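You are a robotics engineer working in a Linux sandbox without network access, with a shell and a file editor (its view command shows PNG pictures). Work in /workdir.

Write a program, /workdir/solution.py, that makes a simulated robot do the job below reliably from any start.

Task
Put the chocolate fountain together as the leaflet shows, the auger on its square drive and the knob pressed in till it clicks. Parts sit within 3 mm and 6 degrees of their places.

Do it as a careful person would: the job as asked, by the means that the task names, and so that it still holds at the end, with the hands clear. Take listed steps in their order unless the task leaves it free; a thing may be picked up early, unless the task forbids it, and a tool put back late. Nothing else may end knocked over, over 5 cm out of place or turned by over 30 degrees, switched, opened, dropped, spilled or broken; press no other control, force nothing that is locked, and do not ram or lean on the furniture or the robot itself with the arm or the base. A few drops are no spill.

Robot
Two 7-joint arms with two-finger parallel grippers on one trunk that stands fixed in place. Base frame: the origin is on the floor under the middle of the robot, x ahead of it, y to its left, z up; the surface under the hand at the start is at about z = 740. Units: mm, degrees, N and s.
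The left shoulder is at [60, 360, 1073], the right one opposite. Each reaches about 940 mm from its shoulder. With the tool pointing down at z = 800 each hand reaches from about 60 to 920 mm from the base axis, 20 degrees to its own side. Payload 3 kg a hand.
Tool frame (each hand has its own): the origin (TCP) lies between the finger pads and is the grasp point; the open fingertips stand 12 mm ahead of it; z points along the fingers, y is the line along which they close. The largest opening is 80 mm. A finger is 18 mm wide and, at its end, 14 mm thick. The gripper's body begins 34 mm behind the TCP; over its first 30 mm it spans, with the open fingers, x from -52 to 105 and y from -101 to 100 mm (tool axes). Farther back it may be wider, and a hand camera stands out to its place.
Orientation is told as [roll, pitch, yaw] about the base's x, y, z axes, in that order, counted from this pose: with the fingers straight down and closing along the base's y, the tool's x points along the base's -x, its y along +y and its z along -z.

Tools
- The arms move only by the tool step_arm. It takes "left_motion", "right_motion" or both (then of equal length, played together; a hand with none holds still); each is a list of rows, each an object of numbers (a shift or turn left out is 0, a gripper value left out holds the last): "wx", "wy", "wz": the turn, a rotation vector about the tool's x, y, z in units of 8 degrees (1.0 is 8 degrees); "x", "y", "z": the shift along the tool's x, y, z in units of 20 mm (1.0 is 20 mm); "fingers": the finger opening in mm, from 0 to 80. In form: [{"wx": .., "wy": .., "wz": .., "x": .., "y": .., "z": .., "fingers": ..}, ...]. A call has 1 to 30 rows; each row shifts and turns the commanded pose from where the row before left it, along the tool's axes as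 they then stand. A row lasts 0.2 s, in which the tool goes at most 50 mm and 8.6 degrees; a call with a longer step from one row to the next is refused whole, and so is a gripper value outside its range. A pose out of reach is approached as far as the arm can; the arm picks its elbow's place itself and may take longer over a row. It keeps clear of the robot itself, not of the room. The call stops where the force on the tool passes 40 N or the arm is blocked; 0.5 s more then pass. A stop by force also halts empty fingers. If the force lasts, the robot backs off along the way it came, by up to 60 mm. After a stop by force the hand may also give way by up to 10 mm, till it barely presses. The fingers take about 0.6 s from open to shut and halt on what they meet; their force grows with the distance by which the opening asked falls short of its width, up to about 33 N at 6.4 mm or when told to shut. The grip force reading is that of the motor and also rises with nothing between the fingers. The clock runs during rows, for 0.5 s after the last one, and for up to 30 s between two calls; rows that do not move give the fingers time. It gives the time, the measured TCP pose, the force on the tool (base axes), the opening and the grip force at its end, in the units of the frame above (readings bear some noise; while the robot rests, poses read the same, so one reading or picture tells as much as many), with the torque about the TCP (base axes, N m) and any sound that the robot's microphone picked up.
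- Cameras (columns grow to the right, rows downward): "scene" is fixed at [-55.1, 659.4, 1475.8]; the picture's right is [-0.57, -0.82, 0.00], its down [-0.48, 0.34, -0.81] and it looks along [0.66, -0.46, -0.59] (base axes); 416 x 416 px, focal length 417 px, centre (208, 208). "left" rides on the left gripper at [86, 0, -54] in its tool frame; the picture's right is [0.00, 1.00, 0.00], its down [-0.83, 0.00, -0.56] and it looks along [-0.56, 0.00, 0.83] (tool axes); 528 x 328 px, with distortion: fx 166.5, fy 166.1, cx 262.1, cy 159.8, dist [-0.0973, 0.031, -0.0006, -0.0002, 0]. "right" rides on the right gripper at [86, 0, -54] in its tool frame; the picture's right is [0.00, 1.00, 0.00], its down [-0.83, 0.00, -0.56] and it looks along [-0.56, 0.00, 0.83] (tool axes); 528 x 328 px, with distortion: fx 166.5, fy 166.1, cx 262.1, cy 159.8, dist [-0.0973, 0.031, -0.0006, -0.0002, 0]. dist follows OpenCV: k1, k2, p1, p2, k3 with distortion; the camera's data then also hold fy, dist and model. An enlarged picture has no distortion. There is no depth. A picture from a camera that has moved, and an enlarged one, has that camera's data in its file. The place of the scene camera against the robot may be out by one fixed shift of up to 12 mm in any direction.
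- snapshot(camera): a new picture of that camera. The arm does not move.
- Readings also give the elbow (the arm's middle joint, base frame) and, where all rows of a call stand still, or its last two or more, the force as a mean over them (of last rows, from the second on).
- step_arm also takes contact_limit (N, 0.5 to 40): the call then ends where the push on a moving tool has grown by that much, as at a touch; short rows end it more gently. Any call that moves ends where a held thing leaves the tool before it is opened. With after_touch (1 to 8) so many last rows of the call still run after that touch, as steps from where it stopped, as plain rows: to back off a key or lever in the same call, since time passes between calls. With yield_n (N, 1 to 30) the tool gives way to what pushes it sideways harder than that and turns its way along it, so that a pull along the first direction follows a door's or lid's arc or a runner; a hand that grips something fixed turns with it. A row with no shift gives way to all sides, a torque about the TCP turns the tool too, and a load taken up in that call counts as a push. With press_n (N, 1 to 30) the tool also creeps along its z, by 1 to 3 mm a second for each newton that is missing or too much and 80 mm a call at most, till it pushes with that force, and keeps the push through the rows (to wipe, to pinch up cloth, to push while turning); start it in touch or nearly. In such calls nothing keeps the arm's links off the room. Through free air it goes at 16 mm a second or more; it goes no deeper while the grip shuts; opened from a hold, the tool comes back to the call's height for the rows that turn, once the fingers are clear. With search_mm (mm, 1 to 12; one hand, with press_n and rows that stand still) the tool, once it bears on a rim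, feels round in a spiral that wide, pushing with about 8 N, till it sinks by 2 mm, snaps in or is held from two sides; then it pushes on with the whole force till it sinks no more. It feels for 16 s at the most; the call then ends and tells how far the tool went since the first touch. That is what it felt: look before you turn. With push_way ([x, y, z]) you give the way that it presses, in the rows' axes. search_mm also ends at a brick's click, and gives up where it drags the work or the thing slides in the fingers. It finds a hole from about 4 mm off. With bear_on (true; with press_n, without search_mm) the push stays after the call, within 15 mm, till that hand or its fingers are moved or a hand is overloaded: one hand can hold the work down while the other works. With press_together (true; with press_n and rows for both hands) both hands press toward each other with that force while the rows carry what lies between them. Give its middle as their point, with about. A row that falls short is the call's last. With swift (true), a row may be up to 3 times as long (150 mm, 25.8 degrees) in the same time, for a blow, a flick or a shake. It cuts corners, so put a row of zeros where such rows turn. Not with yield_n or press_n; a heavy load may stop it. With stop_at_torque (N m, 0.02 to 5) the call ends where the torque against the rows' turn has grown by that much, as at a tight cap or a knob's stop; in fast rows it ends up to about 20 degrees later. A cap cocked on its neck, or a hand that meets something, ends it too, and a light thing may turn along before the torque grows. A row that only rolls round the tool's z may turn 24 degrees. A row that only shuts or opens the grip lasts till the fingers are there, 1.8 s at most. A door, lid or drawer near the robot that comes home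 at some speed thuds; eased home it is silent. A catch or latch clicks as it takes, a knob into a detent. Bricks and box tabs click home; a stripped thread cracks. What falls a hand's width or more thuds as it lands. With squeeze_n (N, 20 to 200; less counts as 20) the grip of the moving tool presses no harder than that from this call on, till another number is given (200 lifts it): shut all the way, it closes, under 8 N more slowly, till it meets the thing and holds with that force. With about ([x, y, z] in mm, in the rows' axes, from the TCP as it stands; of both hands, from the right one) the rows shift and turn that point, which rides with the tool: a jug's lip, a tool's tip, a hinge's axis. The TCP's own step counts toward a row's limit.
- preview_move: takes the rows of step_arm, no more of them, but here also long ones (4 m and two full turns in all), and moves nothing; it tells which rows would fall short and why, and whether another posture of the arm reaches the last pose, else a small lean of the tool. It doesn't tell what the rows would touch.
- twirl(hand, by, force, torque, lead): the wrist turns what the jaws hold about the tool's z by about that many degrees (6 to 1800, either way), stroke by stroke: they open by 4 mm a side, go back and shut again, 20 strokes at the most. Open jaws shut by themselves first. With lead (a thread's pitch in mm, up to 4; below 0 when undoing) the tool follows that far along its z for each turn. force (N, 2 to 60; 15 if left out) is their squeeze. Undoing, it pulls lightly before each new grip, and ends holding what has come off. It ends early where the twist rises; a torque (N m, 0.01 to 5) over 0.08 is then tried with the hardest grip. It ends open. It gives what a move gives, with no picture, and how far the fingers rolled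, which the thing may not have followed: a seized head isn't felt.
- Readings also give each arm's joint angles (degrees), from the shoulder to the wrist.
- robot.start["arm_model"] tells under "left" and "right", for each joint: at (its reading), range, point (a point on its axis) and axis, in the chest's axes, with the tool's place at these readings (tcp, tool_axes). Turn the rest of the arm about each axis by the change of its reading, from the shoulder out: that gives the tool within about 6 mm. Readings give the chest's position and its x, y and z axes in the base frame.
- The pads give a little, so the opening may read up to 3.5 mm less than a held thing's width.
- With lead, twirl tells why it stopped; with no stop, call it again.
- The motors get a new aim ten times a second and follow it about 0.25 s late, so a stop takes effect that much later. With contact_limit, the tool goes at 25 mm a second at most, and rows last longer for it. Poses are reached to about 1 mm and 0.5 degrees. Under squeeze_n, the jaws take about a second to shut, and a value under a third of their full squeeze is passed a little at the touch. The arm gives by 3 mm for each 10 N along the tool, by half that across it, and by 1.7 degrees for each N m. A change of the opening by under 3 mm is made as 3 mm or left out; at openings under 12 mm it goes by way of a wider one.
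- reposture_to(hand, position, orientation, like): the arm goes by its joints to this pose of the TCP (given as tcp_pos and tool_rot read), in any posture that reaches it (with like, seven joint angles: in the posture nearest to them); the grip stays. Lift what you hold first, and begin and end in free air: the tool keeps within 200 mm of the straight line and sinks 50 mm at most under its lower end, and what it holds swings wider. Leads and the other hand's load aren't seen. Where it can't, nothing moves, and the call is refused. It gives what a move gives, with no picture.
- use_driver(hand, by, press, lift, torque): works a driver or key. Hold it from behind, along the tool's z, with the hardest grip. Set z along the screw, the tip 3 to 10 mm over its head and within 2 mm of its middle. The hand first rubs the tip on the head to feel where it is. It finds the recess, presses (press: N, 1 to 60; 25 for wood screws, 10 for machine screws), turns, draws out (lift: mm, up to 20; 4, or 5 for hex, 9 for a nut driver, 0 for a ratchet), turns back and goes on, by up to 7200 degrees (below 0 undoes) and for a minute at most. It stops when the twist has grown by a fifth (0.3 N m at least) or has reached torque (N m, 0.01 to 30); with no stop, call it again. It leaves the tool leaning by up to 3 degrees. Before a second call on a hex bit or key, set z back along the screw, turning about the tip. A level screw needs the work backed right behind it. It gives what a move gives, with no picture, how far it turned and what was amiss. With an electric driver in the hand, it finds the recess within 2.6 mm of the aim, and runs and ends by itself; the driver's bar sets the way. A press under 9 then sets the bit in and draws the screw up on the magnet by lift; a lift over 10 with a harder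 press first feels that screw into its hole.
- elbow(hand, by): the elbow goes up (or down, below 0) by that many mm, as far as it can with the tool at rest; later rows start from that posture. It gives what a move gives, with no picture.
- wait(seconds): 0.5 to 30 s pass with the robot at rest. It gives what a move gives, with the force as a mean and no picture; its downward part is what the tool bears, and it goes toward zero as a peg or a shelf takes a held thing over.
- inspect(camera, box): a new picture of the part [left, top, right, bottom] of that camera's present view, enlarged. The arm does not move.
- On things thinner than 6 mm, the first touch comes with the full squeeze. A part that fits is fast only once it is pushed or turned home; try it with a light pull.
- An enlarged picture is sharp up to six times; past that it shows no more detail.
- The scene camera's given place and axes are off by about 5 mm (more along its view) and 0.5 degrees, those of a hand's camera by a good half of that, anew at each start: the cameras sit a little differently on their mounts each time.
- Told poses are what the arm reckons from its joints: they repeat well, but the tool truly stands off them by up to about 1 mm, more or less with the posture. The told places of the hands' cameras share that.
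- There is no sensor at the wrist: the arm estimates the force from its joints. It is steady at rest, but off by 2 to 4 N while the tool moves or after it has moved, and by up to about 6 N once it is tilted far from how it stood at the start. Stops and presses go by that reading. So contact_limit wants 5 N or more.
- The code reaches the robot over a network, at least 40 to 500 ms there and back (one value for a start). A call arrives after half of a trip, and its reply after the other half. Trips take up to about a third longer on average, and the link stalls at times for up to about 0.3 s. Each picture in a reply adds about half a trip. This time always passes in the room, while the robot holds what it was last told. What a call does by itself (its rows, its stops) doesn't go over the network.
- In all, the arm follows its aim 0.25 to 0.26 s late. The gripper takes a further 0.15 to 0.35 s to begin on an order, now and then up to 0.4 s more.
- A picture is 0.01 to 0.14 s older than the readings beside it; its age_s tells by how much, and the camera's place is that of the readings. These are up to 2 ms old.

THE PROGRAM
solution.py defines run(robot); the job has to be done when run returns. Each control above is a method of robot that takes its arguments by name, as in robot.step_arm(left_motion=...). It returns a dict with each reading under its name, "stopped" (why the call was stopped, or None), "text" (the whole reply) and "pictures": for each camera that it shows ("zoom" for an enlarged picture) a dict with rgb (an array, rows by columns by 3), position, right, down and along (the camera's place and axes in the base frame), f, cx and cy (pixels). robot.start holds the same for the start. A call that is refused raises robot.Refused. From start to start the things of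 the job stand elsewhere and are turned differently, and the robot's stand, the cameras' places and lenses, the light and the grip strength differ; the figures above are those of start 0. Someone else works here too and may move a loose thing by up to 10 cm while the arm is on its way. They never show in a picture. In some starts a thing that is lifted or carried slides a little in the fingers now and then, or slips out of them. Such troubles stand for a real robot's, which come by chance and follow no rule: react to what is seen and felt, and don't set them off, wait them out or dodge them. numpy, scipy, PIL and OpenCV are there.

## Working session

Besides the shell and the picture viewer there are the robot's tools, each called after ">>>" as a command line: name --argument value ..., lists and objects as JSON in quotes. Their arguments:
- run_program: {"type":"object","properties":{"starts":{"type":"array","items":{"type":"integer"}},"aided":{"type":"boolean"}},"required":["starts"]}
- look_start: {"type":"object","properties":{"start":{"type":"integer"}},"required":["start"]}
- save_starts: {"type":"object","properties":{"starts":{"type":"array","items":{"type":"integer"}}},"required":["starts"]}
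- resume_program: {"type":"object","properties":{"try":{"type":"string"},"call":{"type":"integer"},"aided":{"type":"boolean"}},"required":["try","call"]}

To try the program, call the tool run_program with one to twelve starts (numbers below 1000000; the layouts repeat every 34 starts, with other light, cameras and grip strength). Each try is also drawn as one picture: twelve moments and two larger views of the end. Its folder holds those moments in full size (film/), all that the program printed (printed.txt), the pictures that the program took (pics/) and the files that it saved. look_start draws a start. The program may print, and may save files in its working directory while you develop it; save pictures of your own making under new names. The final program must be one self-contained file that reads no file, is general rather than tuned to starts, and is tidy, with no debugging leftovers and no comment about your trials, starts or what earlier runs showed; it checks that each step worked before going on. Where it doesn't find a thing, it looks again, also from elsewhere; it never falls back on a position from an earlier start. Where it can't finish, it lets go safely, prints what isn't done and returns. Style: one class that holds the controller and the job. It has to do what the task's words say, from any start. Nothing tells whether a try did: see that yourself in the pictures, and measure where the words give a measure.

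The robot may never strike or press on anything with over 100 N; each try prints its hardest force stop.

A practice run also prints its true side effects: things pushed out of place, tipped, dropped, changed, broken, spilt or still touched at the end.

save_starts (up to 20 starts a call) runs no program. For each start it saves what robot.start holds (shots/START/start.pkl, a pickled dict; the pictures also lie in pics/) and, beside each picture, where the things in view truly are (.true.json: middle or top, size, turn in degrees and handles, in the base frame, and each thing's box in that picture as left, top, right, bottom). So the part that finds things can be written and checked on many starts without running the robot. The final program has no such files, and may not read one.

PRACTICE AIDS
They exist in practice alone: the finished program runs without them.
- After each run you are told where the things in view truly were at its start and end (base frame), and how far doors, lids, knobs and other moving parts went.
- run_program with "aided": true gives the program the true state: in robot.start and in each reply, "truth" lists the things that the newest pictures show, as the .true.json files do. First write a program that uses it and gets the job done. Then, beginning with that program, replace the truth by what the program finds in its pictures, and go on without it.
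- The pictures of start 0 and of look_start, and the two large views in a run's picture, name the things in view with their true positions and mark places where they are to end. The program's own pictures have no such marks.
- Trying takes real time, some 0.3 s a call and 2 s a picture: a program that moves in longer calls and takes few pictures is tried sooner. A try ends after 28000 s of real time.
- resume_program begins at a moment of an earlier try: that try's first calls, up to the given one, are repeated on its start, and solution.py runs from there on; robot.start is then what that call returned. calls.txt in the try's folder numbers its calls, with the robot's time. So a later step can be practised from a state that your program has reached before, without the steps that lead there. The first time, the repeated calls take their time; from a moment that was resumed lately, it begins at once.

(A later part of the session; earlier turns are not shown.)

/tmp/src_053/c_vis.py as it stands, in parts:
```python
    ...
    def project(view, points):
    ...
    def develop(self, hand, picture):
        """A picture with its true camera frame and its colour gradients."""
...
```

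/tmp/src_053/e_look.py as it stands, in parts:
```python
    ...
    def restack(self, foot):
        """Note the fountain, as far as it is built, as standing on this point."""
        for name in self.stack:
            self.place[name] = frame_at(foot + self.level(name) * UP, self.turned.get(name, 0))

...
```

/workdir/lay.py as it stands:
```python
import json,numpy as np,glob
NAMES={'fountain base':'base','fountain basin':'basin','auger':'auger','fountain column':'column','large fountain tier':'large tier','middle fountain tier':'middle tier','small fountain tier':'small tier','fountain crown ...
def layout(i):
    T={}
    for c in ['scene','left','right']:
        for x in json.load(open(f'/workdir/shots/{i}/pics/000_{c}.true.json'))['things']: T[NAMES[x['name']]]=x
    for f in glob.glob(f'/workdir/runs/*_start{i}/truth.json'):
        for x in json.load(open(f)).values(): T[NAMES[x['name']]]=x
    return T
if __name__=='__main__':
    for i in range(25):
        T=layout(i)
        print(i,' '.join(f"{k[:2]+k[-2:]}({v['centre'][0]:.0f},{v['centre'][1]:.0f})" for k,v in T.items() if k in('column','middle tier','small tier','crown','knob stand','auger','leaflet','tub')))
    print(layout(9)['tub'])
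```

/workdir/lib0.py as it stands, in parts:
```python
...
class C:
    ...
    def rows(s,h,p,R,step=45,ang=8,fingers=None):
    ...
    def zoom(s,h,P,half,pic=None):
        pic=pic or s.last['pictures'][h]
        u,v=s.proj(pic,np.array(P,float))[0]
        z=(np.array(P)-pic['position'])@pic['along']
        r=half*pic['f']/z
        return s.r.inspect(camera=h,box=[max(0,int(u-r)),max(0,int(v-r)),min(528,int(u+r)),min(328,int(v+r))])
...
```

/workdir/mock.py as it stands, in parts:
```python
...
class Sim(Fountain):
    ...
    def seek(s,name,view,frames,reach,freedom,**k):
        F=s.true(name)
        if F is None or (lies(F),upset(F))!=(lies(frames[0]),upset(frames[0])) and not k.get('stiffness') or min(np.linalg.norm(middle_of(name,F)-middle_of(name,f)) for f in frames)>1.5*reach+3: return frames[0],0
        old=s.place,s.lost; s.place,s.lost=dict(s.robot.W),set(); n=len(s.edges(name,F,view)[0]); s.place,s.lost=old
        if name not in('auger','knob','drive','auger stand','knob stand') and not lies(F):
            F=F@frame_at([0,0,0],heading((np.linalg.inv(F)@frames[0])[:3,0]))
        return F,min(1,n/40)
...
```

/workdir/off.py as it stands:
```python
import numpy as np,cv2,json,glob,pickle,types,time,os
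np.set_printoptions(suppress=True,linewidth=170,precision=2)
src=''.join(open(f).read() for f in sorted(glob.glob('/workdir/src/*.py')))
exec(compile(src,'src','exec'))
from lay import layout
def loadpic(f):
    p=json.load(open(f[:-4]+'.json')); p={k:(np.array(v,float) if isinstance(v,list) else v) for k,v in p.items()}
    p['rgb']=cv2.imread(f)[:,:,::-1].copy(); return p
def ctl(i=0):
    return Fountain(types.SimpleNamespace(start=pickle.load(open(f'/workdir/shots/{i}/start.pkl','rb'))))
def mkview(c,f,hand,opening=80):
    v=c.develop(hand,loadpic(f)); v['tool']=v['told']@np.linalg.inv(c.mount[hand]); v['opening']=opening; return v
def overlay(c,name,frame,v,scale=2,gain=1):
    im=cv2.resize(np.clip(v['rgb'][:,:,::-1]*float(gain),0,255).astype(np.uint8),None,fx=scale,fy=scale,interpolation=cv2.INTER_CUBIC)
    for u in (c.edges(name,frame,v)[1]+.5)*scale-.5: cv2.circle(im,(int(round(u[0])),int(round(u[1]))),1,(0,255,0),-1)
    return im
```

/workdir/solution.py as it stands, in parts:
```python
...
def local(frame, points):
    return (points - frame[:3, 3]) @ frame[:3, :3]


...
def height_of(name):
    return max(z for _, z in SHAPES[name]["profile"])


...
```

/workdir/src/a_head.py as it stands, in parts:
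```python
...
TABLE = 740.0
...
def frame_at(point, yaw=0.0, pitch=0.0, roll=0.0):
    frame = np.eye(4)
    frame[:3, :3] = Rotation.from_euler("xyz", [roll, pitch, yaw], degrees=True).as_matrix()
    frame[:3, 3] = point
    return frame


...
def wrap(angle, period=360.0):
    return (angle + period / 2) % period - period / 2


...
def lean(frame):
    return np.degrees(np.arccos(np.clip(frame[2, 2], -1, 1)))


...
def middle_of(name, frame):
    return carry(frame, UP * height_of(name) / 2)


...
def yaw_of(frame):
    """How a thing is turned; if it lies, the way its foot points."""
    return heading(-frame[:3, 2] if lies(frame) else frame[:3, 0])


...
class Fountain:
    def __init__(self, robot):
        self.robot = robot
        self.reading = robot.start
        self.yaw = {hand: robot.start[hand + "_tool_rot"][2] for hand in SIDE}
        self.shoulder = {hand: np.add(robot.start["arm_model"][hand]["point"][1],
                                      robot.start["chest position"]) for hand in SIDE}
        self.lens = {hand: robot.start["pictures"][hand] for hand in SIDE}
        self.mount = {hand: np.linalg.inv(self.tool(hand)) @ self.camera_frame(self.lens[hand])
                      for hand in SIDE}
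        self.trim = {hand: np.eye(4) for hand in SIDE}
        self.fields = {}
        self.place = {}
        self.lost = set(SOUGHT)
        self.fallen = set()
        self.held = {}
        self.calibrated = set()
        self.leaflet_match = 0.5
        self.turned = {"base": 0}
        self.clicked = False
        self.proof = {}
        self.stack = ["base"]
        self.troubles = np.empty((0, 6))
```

>>> run_program --starts '[330,334,337,338,341,345,349,353,357,361,332,339]'

```text
start 330: the program ran to its end; ended at 545 s after 283 calls; force stops 0; side effects: none; picture: runs/055_start330/film.png
truly, at the start (base frame, mm): fountain base middle [604.0, 14.0, 778.0], turned -96.0 degrees; fountain basin middle [611.0, 336.0, 757.0], turned 79.0 degrees; auger middle [753.0, 98.0, 837.0], turned -82.0 degrees; fountain column middle [780.0, -3.0, 824.0], turned 106.0 degrees; large fountain tier middle [598.0, -234.0, 756.0], turned -175.0 degrees; middle fountain tier middle [941.0, -264.0, 756.0], turned -14.0 degrees; small fountain tier middle [744.0, -132.0, 756.0], turned 1.0 degrees; fountain crown middle [774.0, 193.0, 753.0], turned 92.0 degrees; crown knob middle [562.0, 144.0, 751.0], turned 84.0 degrees; auger stand middle [753.0, 98.0, 761.0], turned -82.0 degrees
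truly, at the end (base frame, mm): fountain base middle [604.0, 14.0, 778.0], turned -96.0 degrees; fountain basin middle [604.0, 14.0, 807.0], turned 49.0 degrees; auger middle [604.0, 14.0, 869.0], turned -96.0 degrees; fountain column middle [604.0, 14.0, 878.0], turned 107.0 degrees; large fountain tier middle [605.0, 13.0, 850.0], turned -165.0 degrees; middle fountain tier middle [604.0, 13.0, 888.0], turned 78.0 degrees; small fountain tier middle [604.0, 14.0, 924.0], turned 17.0 degrees; fountain crown middle [604.0, 13.0, 966.0], turned -178.0 degrees; crown knob middle [604.0, 13.0, 977.0], turned -55.0 degrees
The fountain is put together.

start 334: the program ran to its end; ended at 524 s after 301 calls; force stops 0; side effects: none; picture: runs/055_start334/film.png
truly, at the start (base frame, mm): fountain base middle [659.0, 21.0, 778.0], turned 70.0 degrees; fountain basin middle [548.0, 257.0, 757.0], turned -172.0 degrees; auger middle [793.0, 268.0, 837.0], turned -93.0 degrees; fountain column middle [853.0, -118.0, 824.0], turned -80.0 degrees; large fountain tier middle [615.0, -187.0, 756.0], turned 174.0 degrees; middle fountain tier middle [894.0, -304.0, 756.0], turned -46.0 degrees; small fountain tier middle [540.0, -383.0, 756.0], turned 43.0 degrees; fountain crown middle [857.0, -10.0, 753.0], turned 89.0 degrees; crown knob middle [694.0, 399.0, 751.0], turned -91.0 degrees; auger stand middle [793.0, 268.0, 761.0], turned -93.0 degrees; knob stand middle [815.0, 395.0, 750.0], turned -90.0 degrees
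truly, at the end (base frame, mm): fountain base middle [659.0, 21.0, 778.0], turned 70.0 degrees; fountain basin middle [659.0, 21.0, 807.0], turned -147.0 degrees; auger middle [659.0, 21.0, 869.0], turned 160.0 degrees; fountain column middle [658.0, 21.0, 878.0], turned -35.0 degrees; large fountain tier middle [657.0, 21.0, 850.0], turned -169.0 degrees; middle fountain tier middle [658.0, 21.0, 888.0], turned 17.0 degrees; small fountain tier middle [658.0, 21.0, 924.0], turned -8.0 degrees; fountain crown middle [658.0, 22.0, 966.0], turned 44.0 degrees; crown knob middle [658.0, 22.0, 977.0], turned 89.0 degrees
Trouble: the basin doesn't go down to its seat
The fountain is put together.

start 337: the program ran to its end; ended at 664 s after 329 calls; force stops 0; side effects: none; picture: runs/055_start337/film.png
truly, at the start (base frame, mm): fountain base middle [630.0, 33.0, 778.0], turned -99.0 degrees; fountain basin middle [493.0, 292.0, 757.0], turned 170.0 degrees; auger middle [787.0, 134.0, 837.0], turned -98.0 degrees; fountain column middle [776.0, -107.0, 824.0], turned 67.0 degrees; large fountain tier middle [492.0, -208.0, 756.0], turned 108.0 degrees; middle fountain tier middle [921.0, -129.0, 756.0], turned 127.0 degrees; small fountain tier middle [766.0, -299.0, 756.0], turned -154.0 degrees; fountain crown middle [797.0, 232.0, 753.0], turned -79.0 degrees; crown knob middle [797.0, 17.0, 751.0], turned -82.0 degrees; auger stand middle [787.0, 134.0, 761.0], turned -98.0 degrees; knob stand middle [765.0, 345.0, 750.0], turned -90.0 degrees; leaflet middle [954.0, 270.0, 873.0], turned -90.0 degrees
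truly, at the end (base frame, mm): fountain base middle [630.0, 33.0, 778.0], turned -99.0 degrees; fountain basin middle [630.0, 33.0, 807.0], turned -160.0 degrees; fountain column middle [630.0, 33.0, 878.0], turned 83.0 degrees; large fountain tier middle [630.0, 33.0, 850.0], turned 138.0 degrees; middle fountain tier middle [630.0, 33.0, 888.0], turned -157.0 degrees; small fountain tier middle [630.0, 33.0, 924.0], turned -124.0 degrees; fountain crown middle [630.0, 32.0, 966.0], turned -161.0 degrees; crown knob middle [630.0, 32.0, 977.0], turned -58.0 degrees
Trouble: the middle tier isn't where it was
Trouble: the knob slipped out of the fingers
The fountain is put together.

start 338: the program ran to its end; ended at 676 s after 360 calls; force stops 0; side effects: none; picture: runs/055_start338/film.png
truly, at the start (base frame, mm): fountain base middle [650.0, 36.0, 778.0], turned 1.0 degrees; fountain basin middle [591.0, 306.0, 757.0], turned -145.0 degrees; auger middle [783.0, 179.0, 837.0], turned -82.0 degrees; fountain column middle [794.0, -416.0, 824.0], turned -112.0 degrees; large fountain tier middle [575.0, -194.0, 756.0], turned -83.0 degrees; middle fountain tier middle [798.0, -160.0, 756.0], turned -76.0 degrees; small fountain tier middle [546.0, -412.0, 756.0], turned 167.0 degrees; fountain crown middle [845.0, 5.0, 753.0], turned -63.0 degrees; crown knob middle [810.0, 396.0, 751.0], turned -7.0 degrees; auger stand middle [783.0, 179.0, 761.0], turned -82.0 degrees; knob stand middle [807.0, 352.0, 750.0], turned -94.0 degrees; leaflet middle [954.0, 270.0, 873.0], turned -90.0 degrees
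truly, at the end (base frame, mm): fountain base middle [650.0, 36.0, 778.0], turned 1.0 degrees; fountain basin middle [650.0, 37.0, 807.0], turned -176.0 degrees; auger middle [650.0, 36.0, 869.0], turned -87.0 degrees; fountain column middle [649.0, 36.0, 878.0], turned -83.0 degrees; large fountain tier middle [649.0, 36.0, 850.0], turned -61.0 degrees; middle fountain tier middle [649.0, 37.0, 888.0], turned -61.0 degrees; small fountain tier middle [650.0, 35.0, 924.0], turned -146.0 degrees; fountain crown middle [650.0, 37.0, 966.0], turned 104.0 degrees; crown knob middle [650.0, 37.0, 977.0], turned -79.0 degrees
Trouble: the small tier slipped out of the fingers
The fountain is put together.

start 341: the program ran to its end; ended at 511 s after 296 calls; force stops 0; side effects: none; picture: runs/055_start341/film.png
truly, at the start (base frame, mm): fountain base middle [651.0, -120.0, 778.0], turned -92.0 degrees; fountain basin middle [467.0, 127.0, 757.0], turned -21.0 degrees; auger middle [750.0, 36.0, 837.0], turned -77.0 degrees; fountain column middle [803.0, -179.0, 824.0], turned -80.0 degrees; large fountain tier middle [455.0, -237.0, 756.0], turned 63.0 degrees; middle fountain tier middle [925.0, -291.0, 756.0], turned -123.0 degrees; small fountain tier middle [682.0, -442.0, 756.0], turned 105.0 degrees; fountain crown middle [655.0, 163.0, 753.0], turned -15.0 degrees; crown knob middle [782.0, 341.0, 751.0], turned -126.0 degrees; auger stand middle [750.0, 36.0, 761.0], turned -77.0 degrees; knob stand middle [727.0, 299.0, 750.0], turned -103.0 degrees; leaflet middle [949.0, 184.0, 873.0], turned -89.0 degrees
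truly, at the end (base frame, mm): fountain base middle [651.0, -120.0, 778.0], turned -92.0 degrees; fountain basin middle [651.0, -120.0, 807.0], turned -50.0 degrees; auger middle [651.0, -120.0, 869.0], turned -91.0 degrees; fountain column middle [650.0, -121.0, 878.0], turned -80.0 degrees; large fountain tier middle [650.0, -120.0, 850.0], turned 152.0 degrees; middle fountain tier middle [650.0, -120.0, 888.0], turned -47.0 degrees; small fountain tier middle [650.0, -121.0, 924.0], turned 120.0 degrees; fountain crown middle [651.0, -121.0, 966.0], turned -45.0 degrees; crown knob middle [651.0, -121.0, 977.0], turned 122.0 degrees
The fountain is put together.

start 345: the program ran to its end; ended at 451 s after 289 calls; force stops 0; side effects: none; picture: runs/055_start345/film.png
truly, at the start (base frame, mm): fountain base middle [557.0, -4.0, 778.0], turned 95.0 degrees; fountain basin middle [498.0, 243.0, 757.0], turned -177.0 degrees; auger middle [701.0, 182.0, 837.0], turned -90.0 degrees; fountain column middle [724.0, 18.0, 824.0], turned -159.0 degrees; large fountain tier middle [599.0, -216.0, 756.0], turned -127.0 degrees; middle fountain tier middle [796.0, -231.0, 756.0], turned 162.0 degrees; small fountain tier middle [695.0, -436.0, 756.0], turned -79.0 degrees; fountain crown middle [830.0, -74.0, 753.0], turned -123.0 degrees; crown knob middle [773.0, 423.0, 751.0], turned 105.0 degrees; auger stand middle [701.0, 182.0, 761.0], turned -90.0 degrees; knob stand middle [765.0, 345.0, 750.0], turned -90.0 degrees; leaflet middle [954.0, 270.0, 873.0], turned -90.0 degrees
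truly, at the end (base frame, mm): fountain base middle [557.0, -4.0, 778.0], turned 95.0 degrees; fountain basin middle [557.0, -4.0, 807.0], turned 154.0 degrees; auger middle [557.0, -4.0, 869.0], turned -84.0 degrees; fountain column middle [558.0, -4.0, 878.0], turned -158.0 degrees; large fountain tier middle [558.0, -4.0, 850.0], turned -114.0 degrees; middle fountain tier middle [558.0, -4.0, 888.0], turned 178.0 degrees; small fountain tier middle [559.0, -4.0, 924.0], turned -50.0 degrees; fountain crown middle [557.0, -3.0, 966.0], turned -78.0 degrees; crown knob middle [557.0, -3.0, 977.0], turned 97.0 degrees
The fountain is put together.

start 349: the program ran to its end; ended at 517 s after 299 calls; force stops 0; side effects: none; picture: runs/055_start349/film.png
truly, at the start (base frame, mm): fountain base middle [503.0, 128.0, 778.0], turned 149.0 degrees; fountain basin middle [611.0, 380.0, 757.0], turned 96.0 degrees; auger middle [721.0, 195.0, 837.0], turned -93.0 degrees; fountain column middle [615.0, -211.0, 824.0], turned -91.0 degrees; large fountain tier middle [484.0, -94.0, 756.0], turned -5.0 degrees; middle fountain tier middle [778.0, -34.0, 756.0], turned 5.0 degrees; small fountain tier middle [594.0, -332.0, 756.0], turned -88.0 degrees; fountain crown middle [802.0, 96.0, 753.0], turned 59.0 degrees; crown knob middle [811.0, 363.0, 751.0], turned 159.0 degrees; auger stand middle [721.0, 195.0, 761.0], turned -93.0 degrees; knob stand middle [765.0, 445.0, 750.0], turned -90.0 degrees
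truly, at the end (base frame, mm): fountain base middle [503.0, 128.0, 778.0], turned 149.0 degrees; fountain basin middle [502.0, 129.0, 807.0], turned 66.0 degrees; fountain column middle [501.0, 129.0, 878.0], turned -61.0 degrees; large fountain tier middle [502.0, 129.0, 850.0], turned 5.0 degrees; middle fountain tier middle [501.0, 129.0, 888.0], turned 72.0 degrees; small fountain tier middle [502.0, 129.0, 924.0], turned -43.0 degrees; fountain crown middle [501.0, 129.0, 966.0], turned 14.0 degrees; crown knob middle [501.0, 129.0, 977.0], turned 109.0 degrees
Trouble: the middle tier isn't where it was
Trouble: the middle tier slipped out of the fingers
Trouble: the knob slipped out of the fingers
The fountain is put together.

start 353: the program ran to its end; ended at 601 s after 400 calls; force stops 0; side effects: none; picture: runs/055_start353/film.png
truly, at the start (base frame, mm): fountain base middle [581.0, -47.0, 778.0], turned 180.0 degrees; fountain basin middle [643.0, 255.0, 757.0], turned -156.0 degrees; auger middle [772.0, 51.0, 837.0], turned -56.0 degrees; fountain column middle [858.0, -73.0, 824.0], turned -58.0 degrees; large fountain tier middle [693.0, -231.0, 756.0], turned 70.0 degrees; middle fountain tier middle [894.0, -441.0, 756.0], turned -44.0 degrees; small fountain tier middle [601.0, -444.0, 756.0], turned 153.0 degrees; fountain crown middle [793.0, 437.0, 753.0], turned 110.0 degrees; crown knob middle [671.0, 81.0, 751.0], turned -53.0 degrees
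truly, at the end (base frame, mm): fountain base middle [581.0, -47.0, 778.0], turned 180.0 degrees; fountain basin middle [582.0, -48.0, 807.0], turned 170.0 degrees; fountain column middle [582.0, -48.0, 878.0], turned 2.0 degrees; large fountain tier middle [582.0, -48.0, 850.0], turned 86.0 degrees; middle fountain tier middle [583.0, -48.0, 888.0], turned 57.0 degrees; small fountain tier middle [582.0, -47.0, 924.0], turned -163.0 degrees; fountain crown middle [582.0, -47.0, 966.0], turned -73.0 degrees; crown knob middle [582.0, -47.0, 977.0], turned -90.0 degrees
Trouble: the small tier slipped out of the fingers
Trouble: the crown slipped out of the fingers
The fountain is put together.

start 357: the program ran to its end; ended at 627 s after 316 calls; force stops 0; side effects: none; picture: runs/055_start357/film.png
truly, at the start (base frame, mm): fountain base middle [610.0, 110.0, 778.0], turned -123.0 degrees; fountain basin middle [561.0, 361.0, 757.0], turned -128.0 degrees; auger middle [794.0, 192.0, 837.0], turned -81.0 degrees; fountain column middle [874.0, 60.0, 824.0], turned -69.0 degrees; large fountain tier middle [567.0, -107.0, 756.0], turned -96.0 degrees; middle fountain tier middle [856.0, -119.0, 756.0], turned -8.0 degrees; small fountain tier middle [720.0, -258.0, 756.0], turned 88.0 degrees; fountain crown middle [774.0, 19.0, 753.0], turned -62.0 degrees; crown knob middle [824.0, 310.0, 751.0], turned 146.0 degrees; knob stand middle [765.0, 445.0, 750.0], turned -90.0 degrees; auger stand middle [794.0, 192.0, 761.0], turned -81.0 degrees
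truly, at the end (base frame, mm): fountain base middle [610.0, 110.0, 778.0], turned -123.0 degrees; fountain basin middle [610.0, 109.0, 807.0], turned -157.0 degrees; auger middle [610.0, 110.0, 869.0], turned -123.0 degrees; fountain column middle [610.0, 110.0, 878.0], turned -142.0 degrees; large fountain tier middle [609.0, 109.0, 850.0], turned -80.0 degrees; middle fountain tier middle [610.0, 110.0, 888.0], turned 1.0 degrees; small fountain tier middle [610.0, 109.0, 924.0], turned 117.0 degrees; fountain crown middle [609.0, 109.0, 966.0], turned -157.0 degrees; crown knob middle [609.0, 109.0, 977.0], turned -98.0 degrees
Trouble: the middle tier isn't where it was
The fountain is put together.

start 361: the program ran to its end; ended at 654 s after 378 calls; force stops 0; side effects: none; picture: runs/055_start361/film.png
truly, at the start (base frame, mm): fountain base middle [606.0, 65.0, 778.0], turned 14.0 degrees; fountain basin middle [610.0, 305.0, 757.0], turned -84.0 degrees; auger middle [783.0, 196.0, 837.0], turned -72.0 degrees; fountain column middle [865.0, -54.0, 824.0], turned 171.0 degrees; large fountain tier middle [579.0, -184.0, 756.0], turned 37.0 degrees; middle fountain tier middle [784.0, -222.0, 756.0], turned 88.0 degrees; small fountain tier middle [577.0, -417.0, 756.0], turned -2.0 degrees; fountain crown middle [797.0, 39.0, 753.0], turned 134.0 degrees; crown knob middle [764.0, 341.0, 751.0], turned 151.0 degrees; auger stand middle [783.0, 196.0, 761.0], turned -72.0 degrees; knob stand middle [765.0, 395.0, 750.0], turned -90.0 degrees; leaflet middle [954.0, 320.0, 873.0], turned -90.0 degrees
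truly, at the end (base frame, mm): fountain base middle [606.0, 65.0, 778.0], turned 14.0 degrees; fountain basin middle [606.0, 65.0, 807.0], turned -114.0 degrees; fountain column middle [606.0, 66.0, 878.0], turned -159.0 degrees; large fountain tier middle [606.0, 67.0, 850.0], turned 50.0 degrees; middle fountain tier middle [607.0, 66.0, 888.0], turned 122.0 degrees; small fountain tier middle [607.0, 66.0, 924.0], turned -46.0 degrees; fountain crown middle [606.0, 67.0, 966.0], turned 68.0 degrees; crown knob middle [606.0, 67.0, 977.0], turned 52.0 degrees
Trouble: the crown isn't where it was
Trouble: the column slipped out of the fingers
Trouble: the small tier slipped out of the fingers
Trouble: the small tier slipped out of the fingers
The fountain is put together.

start 332: the program ran to its end; ended at 512 s after 302 calls; force stops 0; side effects: none; picture: runs/055_start332/film.png
truly, at the start (base frame, mm): fountain base middle [612.0, 52.0, 778.0], turned 72.0 degrees; fountain basin middle [600.0, 285.0, 757.0], turned -161.0 degrees; auger middle [780.0, 143.0, 837.0], turned -65.0 degrees; fountain column middle [778.0, -27.0, 824.0], turned 40.0 degrees; large fountain tier middle [584.0, -193.0, 756.0], turned -176.0 degrees; middle fountain tier middle [777.0, -164.0, 756.0], turned -91.0 degrees; small fountain tier middle [645.0, -343.0, 756.0], turned -1.0 degrees; fountain crown middle [793.0, 282.0, 753.0], turned -65.0 degrees; crown knob middle [775.0, 456.0, 751.0], turned 107.0 degrees; auger stand middle [780.0, 143.0, 761.0], turned -65.0 degrees; knob stand middle [781.0, 402.0, 750.0], turned -66.0 degrees
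truly, at the end (base frame, mm): fountain base middle [612.0, 52.0, 778.0], turned 72.0 degrees; fountain basin middle [612.0, 52.0, 807.0], turned -176.0 degrees; auger middle [612.0, 52.0, 869.0], turned -108.0 degrees; fountain column middle [612.0, 52.0, 878.0], turned 40.0 degrees; large fountain tier middle [612.0, 53.0, 850.0], turned -160.0 degrees; middle fountain tier middle [612.0, 51.0, 888.0], turned -75.0 degrees; small fountain tier middle [611.0, 52.0, 924.0], turned 28.0 degrees; fountain crown middle [612.0, 53.0, 966.0], turned -95.0 degrees; crown knob middle [612.0, 53.0, 977.0], turned 102.0 degrees
The fountain is put together.

start 339: the program ran to its end; ended at 498 s after 297 calls; force stops 0; side effects: none; picture: runs/055_start339/film.png
truly, at the start (base frame, mm): fountain base middle [639.0, 44.0, 778.0], turned -174.0 degrees; fountain basin middle [620.0, 347.0, 757.0], turned 112.0 degrees; auger middle [810.0, 177.0, 837.0], turned -116.0 degrees; fountain column middle [831.0, -83.0, 824.0], turned 146.0 degrees; large fountain tier middle [559.0, -144.0, 756.0], turned 1.0 degrees; middle fountain tier middle [830.0, -243.0, 756.0], turned -79.0 degrees; small fountain tier middle [687.0, -342.0, 756.0], turned -90.0 degrees; fountain crown middle [820.0, 58.0, 753.0], turned -97.0 degrees; crown knob middle [837.0, 279.0, 751.0], turned 82.0 degrees; knob stand middle [815.0, 395.0, 750.0], turned -90.0 degrees; auger stand middle [810.0, 177.0, 761.0], turned -116.0 degrees
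truly, at the end (base frame, mm): fountain base middle [639.0, 44.0, 778.0], turned -174.0 degrees; fountain basin middle [639.0, 44.0, 807.0], turned 82.0 degrees; auger middle [638.0, 44.0, 869.0], turned -174.0 degrees; fountain column middle [639.0, 44.0, 878.0], turned 161.0 degrees; large fountain tier middle [639.0, 44.0, 850.0], turned 16.0 degrees; middle fountain tier middle [639.0, 45.0, 888.0], turned -34.0 degrees; small fountain tier middle [639.0, 45.0, 924.0], turned -60.0 degrees; fountain crown middle [639.0, 45.0, 966.0], turned 112.0 degrees; crown knob middle [639.0, 45.0, 977.0], turned 56.0 degrees
The fountain is put together.
```

```bash
cd /workdir; ls runs/055_start337 runs/055_start337/film; ls runs/055_start337/pics | wc -l; ls runs/055_start337/pics | grep -c true; python3 - <<'EOF'
import cv2,glob,numpy as np
S=[330,334,337,338,341,345,349,353,357,361,332,339]; ims=[]
for s in S:
    f=sorted(glob.glob(f'runs/055_start{s}/pics/*zoom.png'),key=lambda p:int(p.split('/')[-1].split('_')[0]))[-1]
    z=cv2.resize(cv2.imread(f),(211,131))
    e=cv2.imread(sorted(glob.glob(f'runs/055_start{s}/film/*'))[-1]); e=cv2.resize(e,(330,330))
    e[-131:,-211:]=z; cv2.putText(e,str(s),(4,20),0,.7,(0,255,255),2); ims.append(e)
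cv2.imwrite('/tmp/end.png',np.vstack([np.hstack(ims[k:k+4]) for k in (0,4,8)]))
EOF
```

```text
runs/055_start337:
calls.txt
film
film.png
pics
printed.txt
solution.py

runs/055_start337/film:
00_0s.png
01_26s.png
02_59s.png
03_85s.png
04_117s.png
05_156s.png
06_210s.png
07_267s.png
08_337s.png
09_421s.png
10_550s.png
11_664s.png
212
0
```

View /tmp/end.png

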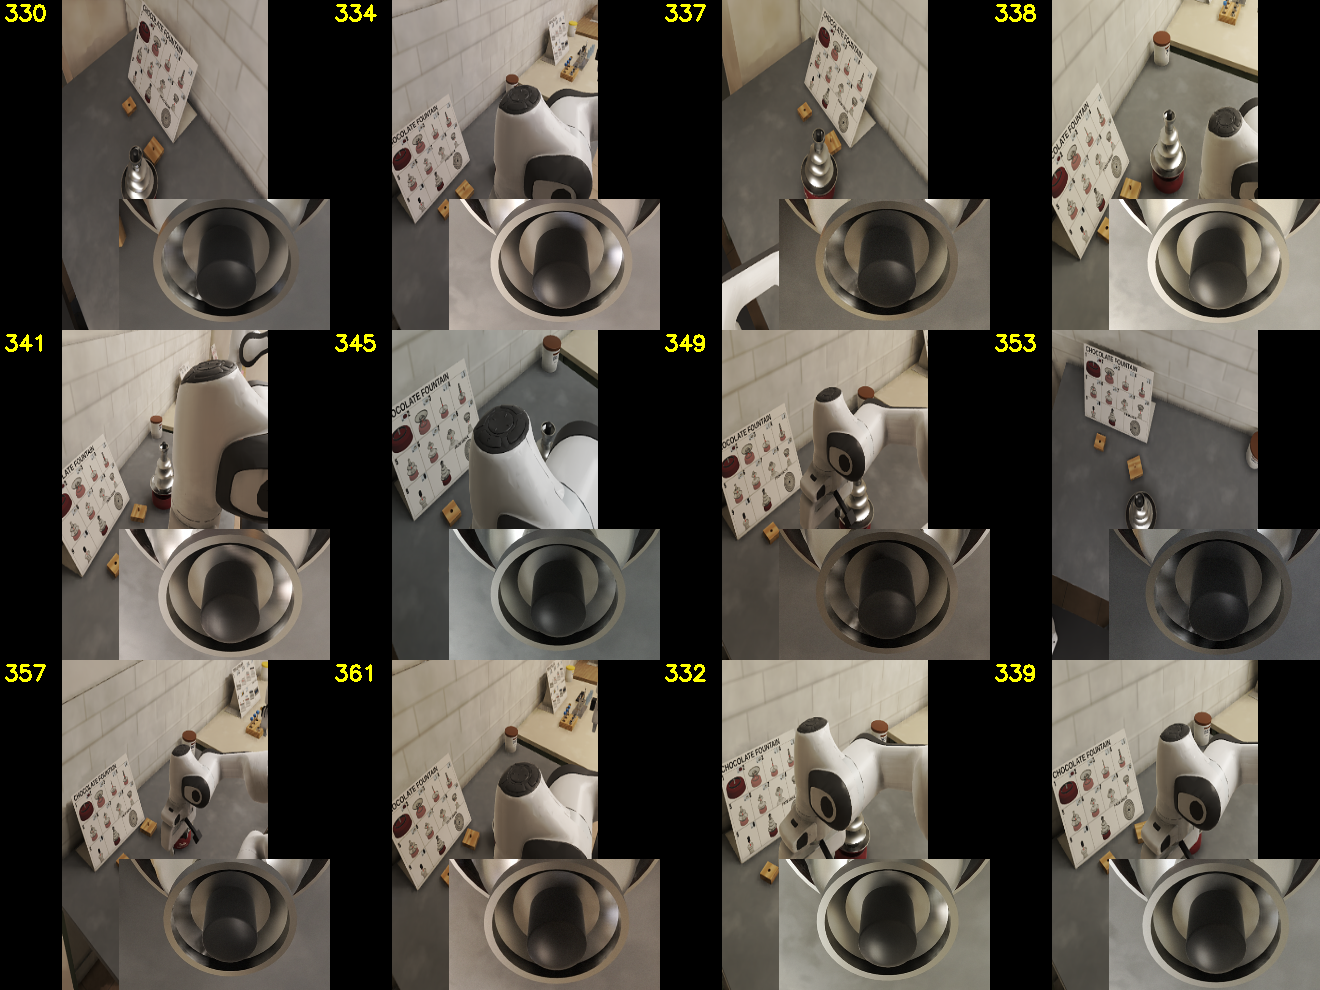

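```bash
cd /workdir && export OMP_NUM_THREADS=1 && cat > t_end.py <<'EOF'
from off import *
B={337:(630,33,-99),349:(503,128,149),353:(581,-47,180),361:(606,65,14)}; rows=[]
for s,(x,y,yaw) in B.items():
    c=ctl(0); c.lost=set(); c.place={'base':frame_at([x,y,TABLE])}; c.stack=['base','basin','auger']; c.turned={'base':yaw}; c.restack(np.array([x,y,TABLE])); best=[]
    for f in sorted(glob.glob(f'runs/055_start{s}/pics/*zoom.png')):
        p=loadpic(f); v=c.develop('left',p); v['tool']=v['told']@np.linalg.inv(c.mount['left']); v['opening']=80
        u=c.project(v,np.array([[x,y,944.],[x,y,800.]]))
        if not((u>0)&(u<[528,328])).all() or np.linalg.norm(u[0]-u[1])<90: continue
        F,q=c.seek('auger',v,[frame_at([x,y,794+h],yaw+t) for h in (0,23) for t in range(0,360,90)],5,[3,3,3,2,2,3])
        best.append((q,f,F,v))
    q,f,F,v=max(best,key=lambda b:b[0]); print(s,f[-12:],round(q,2),middle_of('auger',F),round(lean(F),1),round(wrap(yaw_of(F)-yaw,90),1))
    im=cv2.imread(f)[::-1,::-1].copy(); cv2.putText(im,str(s),(4,20),0,.7,(0,255,255),2); rows.append(im)
cv2.imwrite('/tmp/aug.png',np.vstack([np.hstack(rows[:2]),np.hstack(rows[2:])]))
EOF
python3 t_end.py
```

```text
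337 153_zoom.png 0.73 [630.21  35.85 866.74] 0.3 -0.1
349 139_zoom.png 0.72 [500.75 124.48 868.33] 0.4 -0.0
353 141_zoom.png 0.72 [581.65 -46.41 893.95] 1.2 0.4
361 141_zoom.png 0.73 [605.15  65.92 895.47] 0.6 -0.0
```

View /tmp/aug.png

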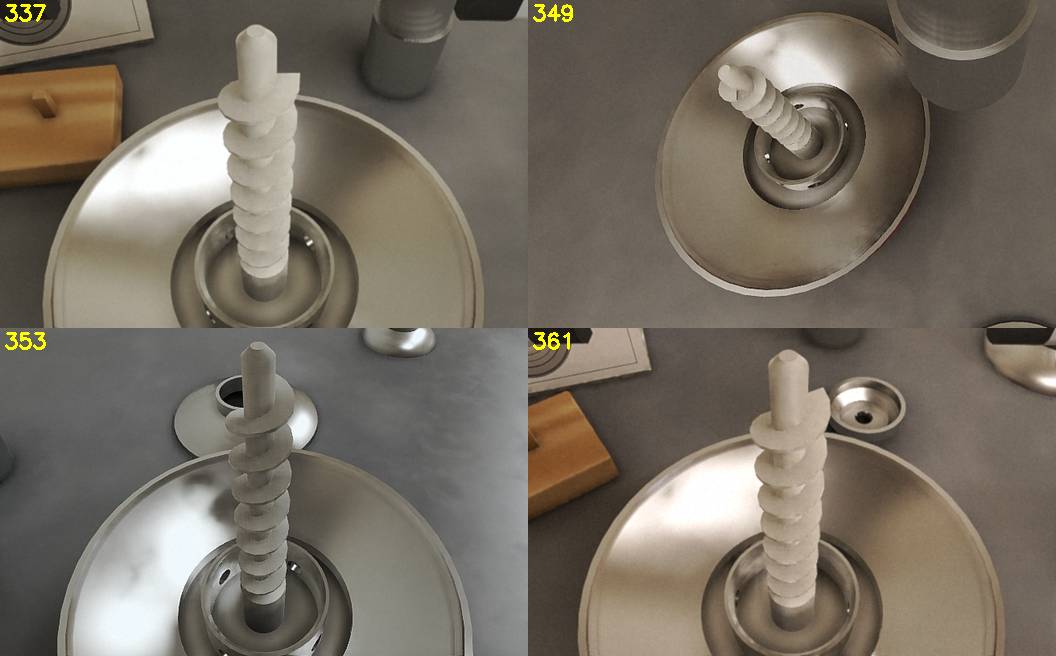

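```bash
cd /workdir && export OMP_NUM_THREADS=1 && cat > t_end2.py <<'EOF'
from off import *
B={353:(581,-47,180),361:(606,65,14)}; rows=[]
for s,(x,y,yaw) in B.items():
    c=ctl(0); c.lost=set(); c.place={'base':frame_at([x,y,TABLE])}; c.stack=['base','basin','auger']; c.turned={'base':yaw}; c.restack(np.array([x,y,TABLE])); ims=[]
    for f in sorted(glob.glob(f'runs/055_start{s}/pics/*zoom.png')):
        n=int(f.split('/')[-1].split('_')[0]); p=loadpic(f)
        if n<135: continue
        v=c.develop('left',p); v['tool']=v['told']@np.linalg.inv(c.mount['left']); v['opening']=80
        u=c.project(v,np.array([[x,y,944.],[x,y,800.]]))
        if not((u>-20)&(u<[548,348])).all() or len(ims)==3: continue
        out=[]
        for h in (0,23,45):
            F,q=c.seek('auger',v,[frame_at([x,y,794+h],yaw+t) for t in range(0,360,90)],5,[3,3,2,2,2,3]); out.append(f"h{h}: q{q:.2f} z{middle_of('auger',F)[2]:.1f}")
        print(s,n,'camera',p['position'].round(),*out)
        im=cv2.imread(f)[::-1,::-1].copy(); cv2.putText(im,f'{s} pic {n}',(4,20),0,.7,(0,255,255),2); ims.append(cv2.resize(im,(422,262)))
    rows.append(np.hstack(ims+[0*ims[0]]*(3-len(ims))))
cv2.imwrite('/tmp/aug.png',np.vstack(rows))
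EOF
python3 t_end2.py
```

```text
353 141 camera [537.  38. 999.] h0: q0.76 z868.1 h23: q0.71 z893.6 h45: q0.64 z911.6
353 160 camera [ 572. -177. 1161.] h0: q0.44 z869.3 h23: q0.52 z896.2 h45: q0.52 z912.4
353 162 camera [ 556. -147. 1135.] h0: q0.52 z868.8 h23: q0.43 z890.4 h45: q0.48 z911.8
361 141 camera [ 523.   90. 1017.] h0: q0.75 z873.4 h23: q0.73 z895.1 h45: q0.69 z909.6
361 188 camera [580. -36. 991.] h0: q0.15 z870.8 h23: q0.17 z892.6 h45: q0.24 z913.7
361 204 camera [ 560.    3. 1069.] h0: q0.14 z870.1 h23: q0.13 z888.1 h45: q0.10 z910.3
```

View /tmp/aug.png

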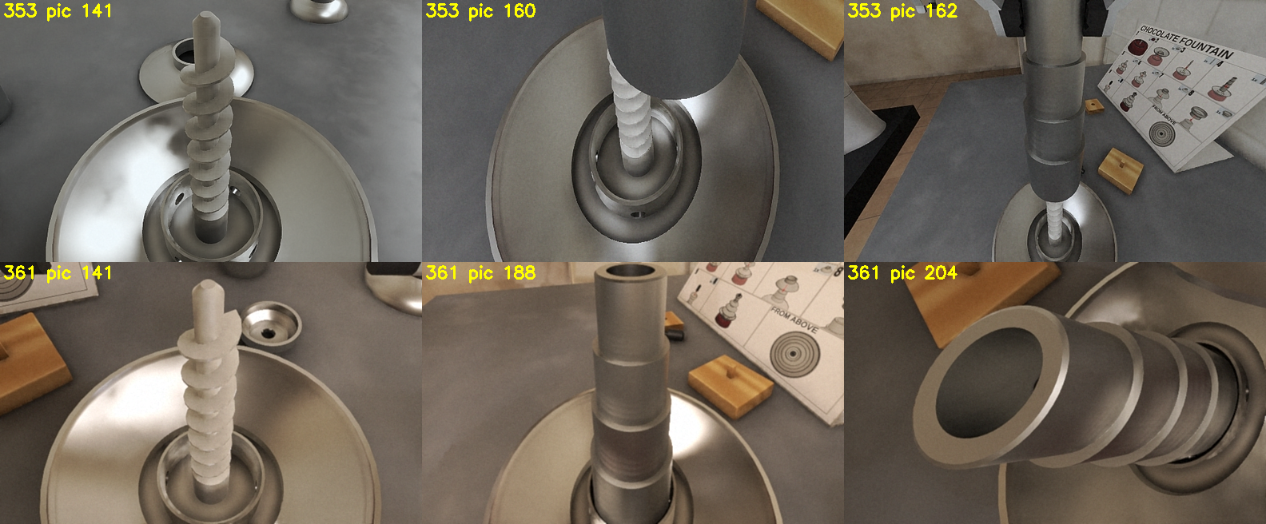

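```bash
cd /workdir && export OMP_NUM_THREADS=1 && cat > t_end3.py <<'EOF'
from off import *
c=ctl(0); rows=[]
for s,n,x,y in ((337,153,630,33),(349,139,503,128),(353,141,581,-47),(361,141,606,65)):
    f=f'runs/055_start{s}/pics/{n}_zoom.png'; v=c.develop('left',loadpic(f)); im=np.pad(cv2.imread(f),((0,150),(0,0),(0,0)))
    u=c.project(v,np.array([[x,y,944.],[x,y,967.]]))
    for p,col in zip(u,((0,255,0),(0,0,255))): cv2.drawMarker(im,tuple(int(k) for k in p),col,cv2.MARKER_CROSS,24,2)
    im=im[::-1,::-1].copy(); cv2.putText(im,str(s),(4,24),0,.9,(0,255,255),2); rows.append(cv2.resize(im,(320,290)))
out=[np.hstack(rows)]
for s,name,x,y in ((337,'middle tier',921,-129),(349,'middle tier',778,-34),(357,'middle tier',856,-119),(361,'crown',797,39)):
    ims=[]
    for f in sorted(glob.glob(f'runs/055_start{s}/pics/*zoom.png')):
        p=loadpic(f); v=c.develop('left',p); u=c.project(v,np.array([[x,y,TABLE+height_of(name)]]))[0]; d=np.linalg.norm(p['position']-[x,y,770])
        if ((u>-60)&(u<[588,388])).all() and d<230 and local(v['frame'],np.array([x,y,770.]))[2]>0:
            im=cv2.imread(f); cv2.drawMarker(im,tuple(int(k) for k in u),(0,255,0),cv2.MARKER_CROSS,30,3); im=im[::-1,::-1].copy()
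            cv2.putText(im,f"{s} {f.split('/')[-1][:3]}",(4,34),0,1.2,(0,255,255),3); ims.append(cv2.resize(im,(256,159)))
    ims=ims[:5]; out.append(np.hstack(ims+[np.zeros((159,256,3),np.uint8)]*(5-len(ims))))
cv2.imwrite('/tmp/aug.png',np.vstack(out))
EOF
python3 t_end3.py; cmp solution.py runs/055_start339/solution.py && echo same
```

```text
same
```

View /tmp/aug.png

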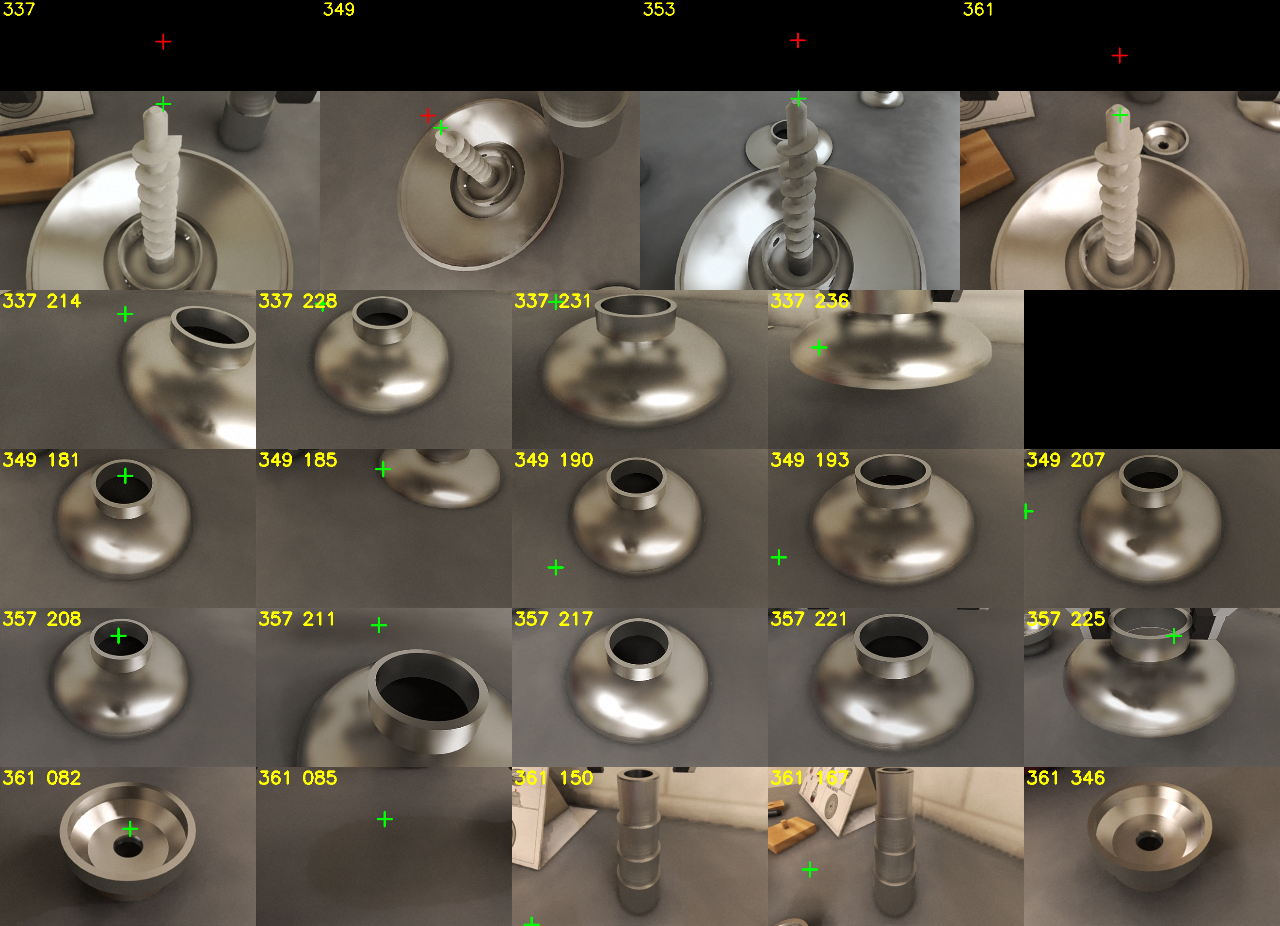

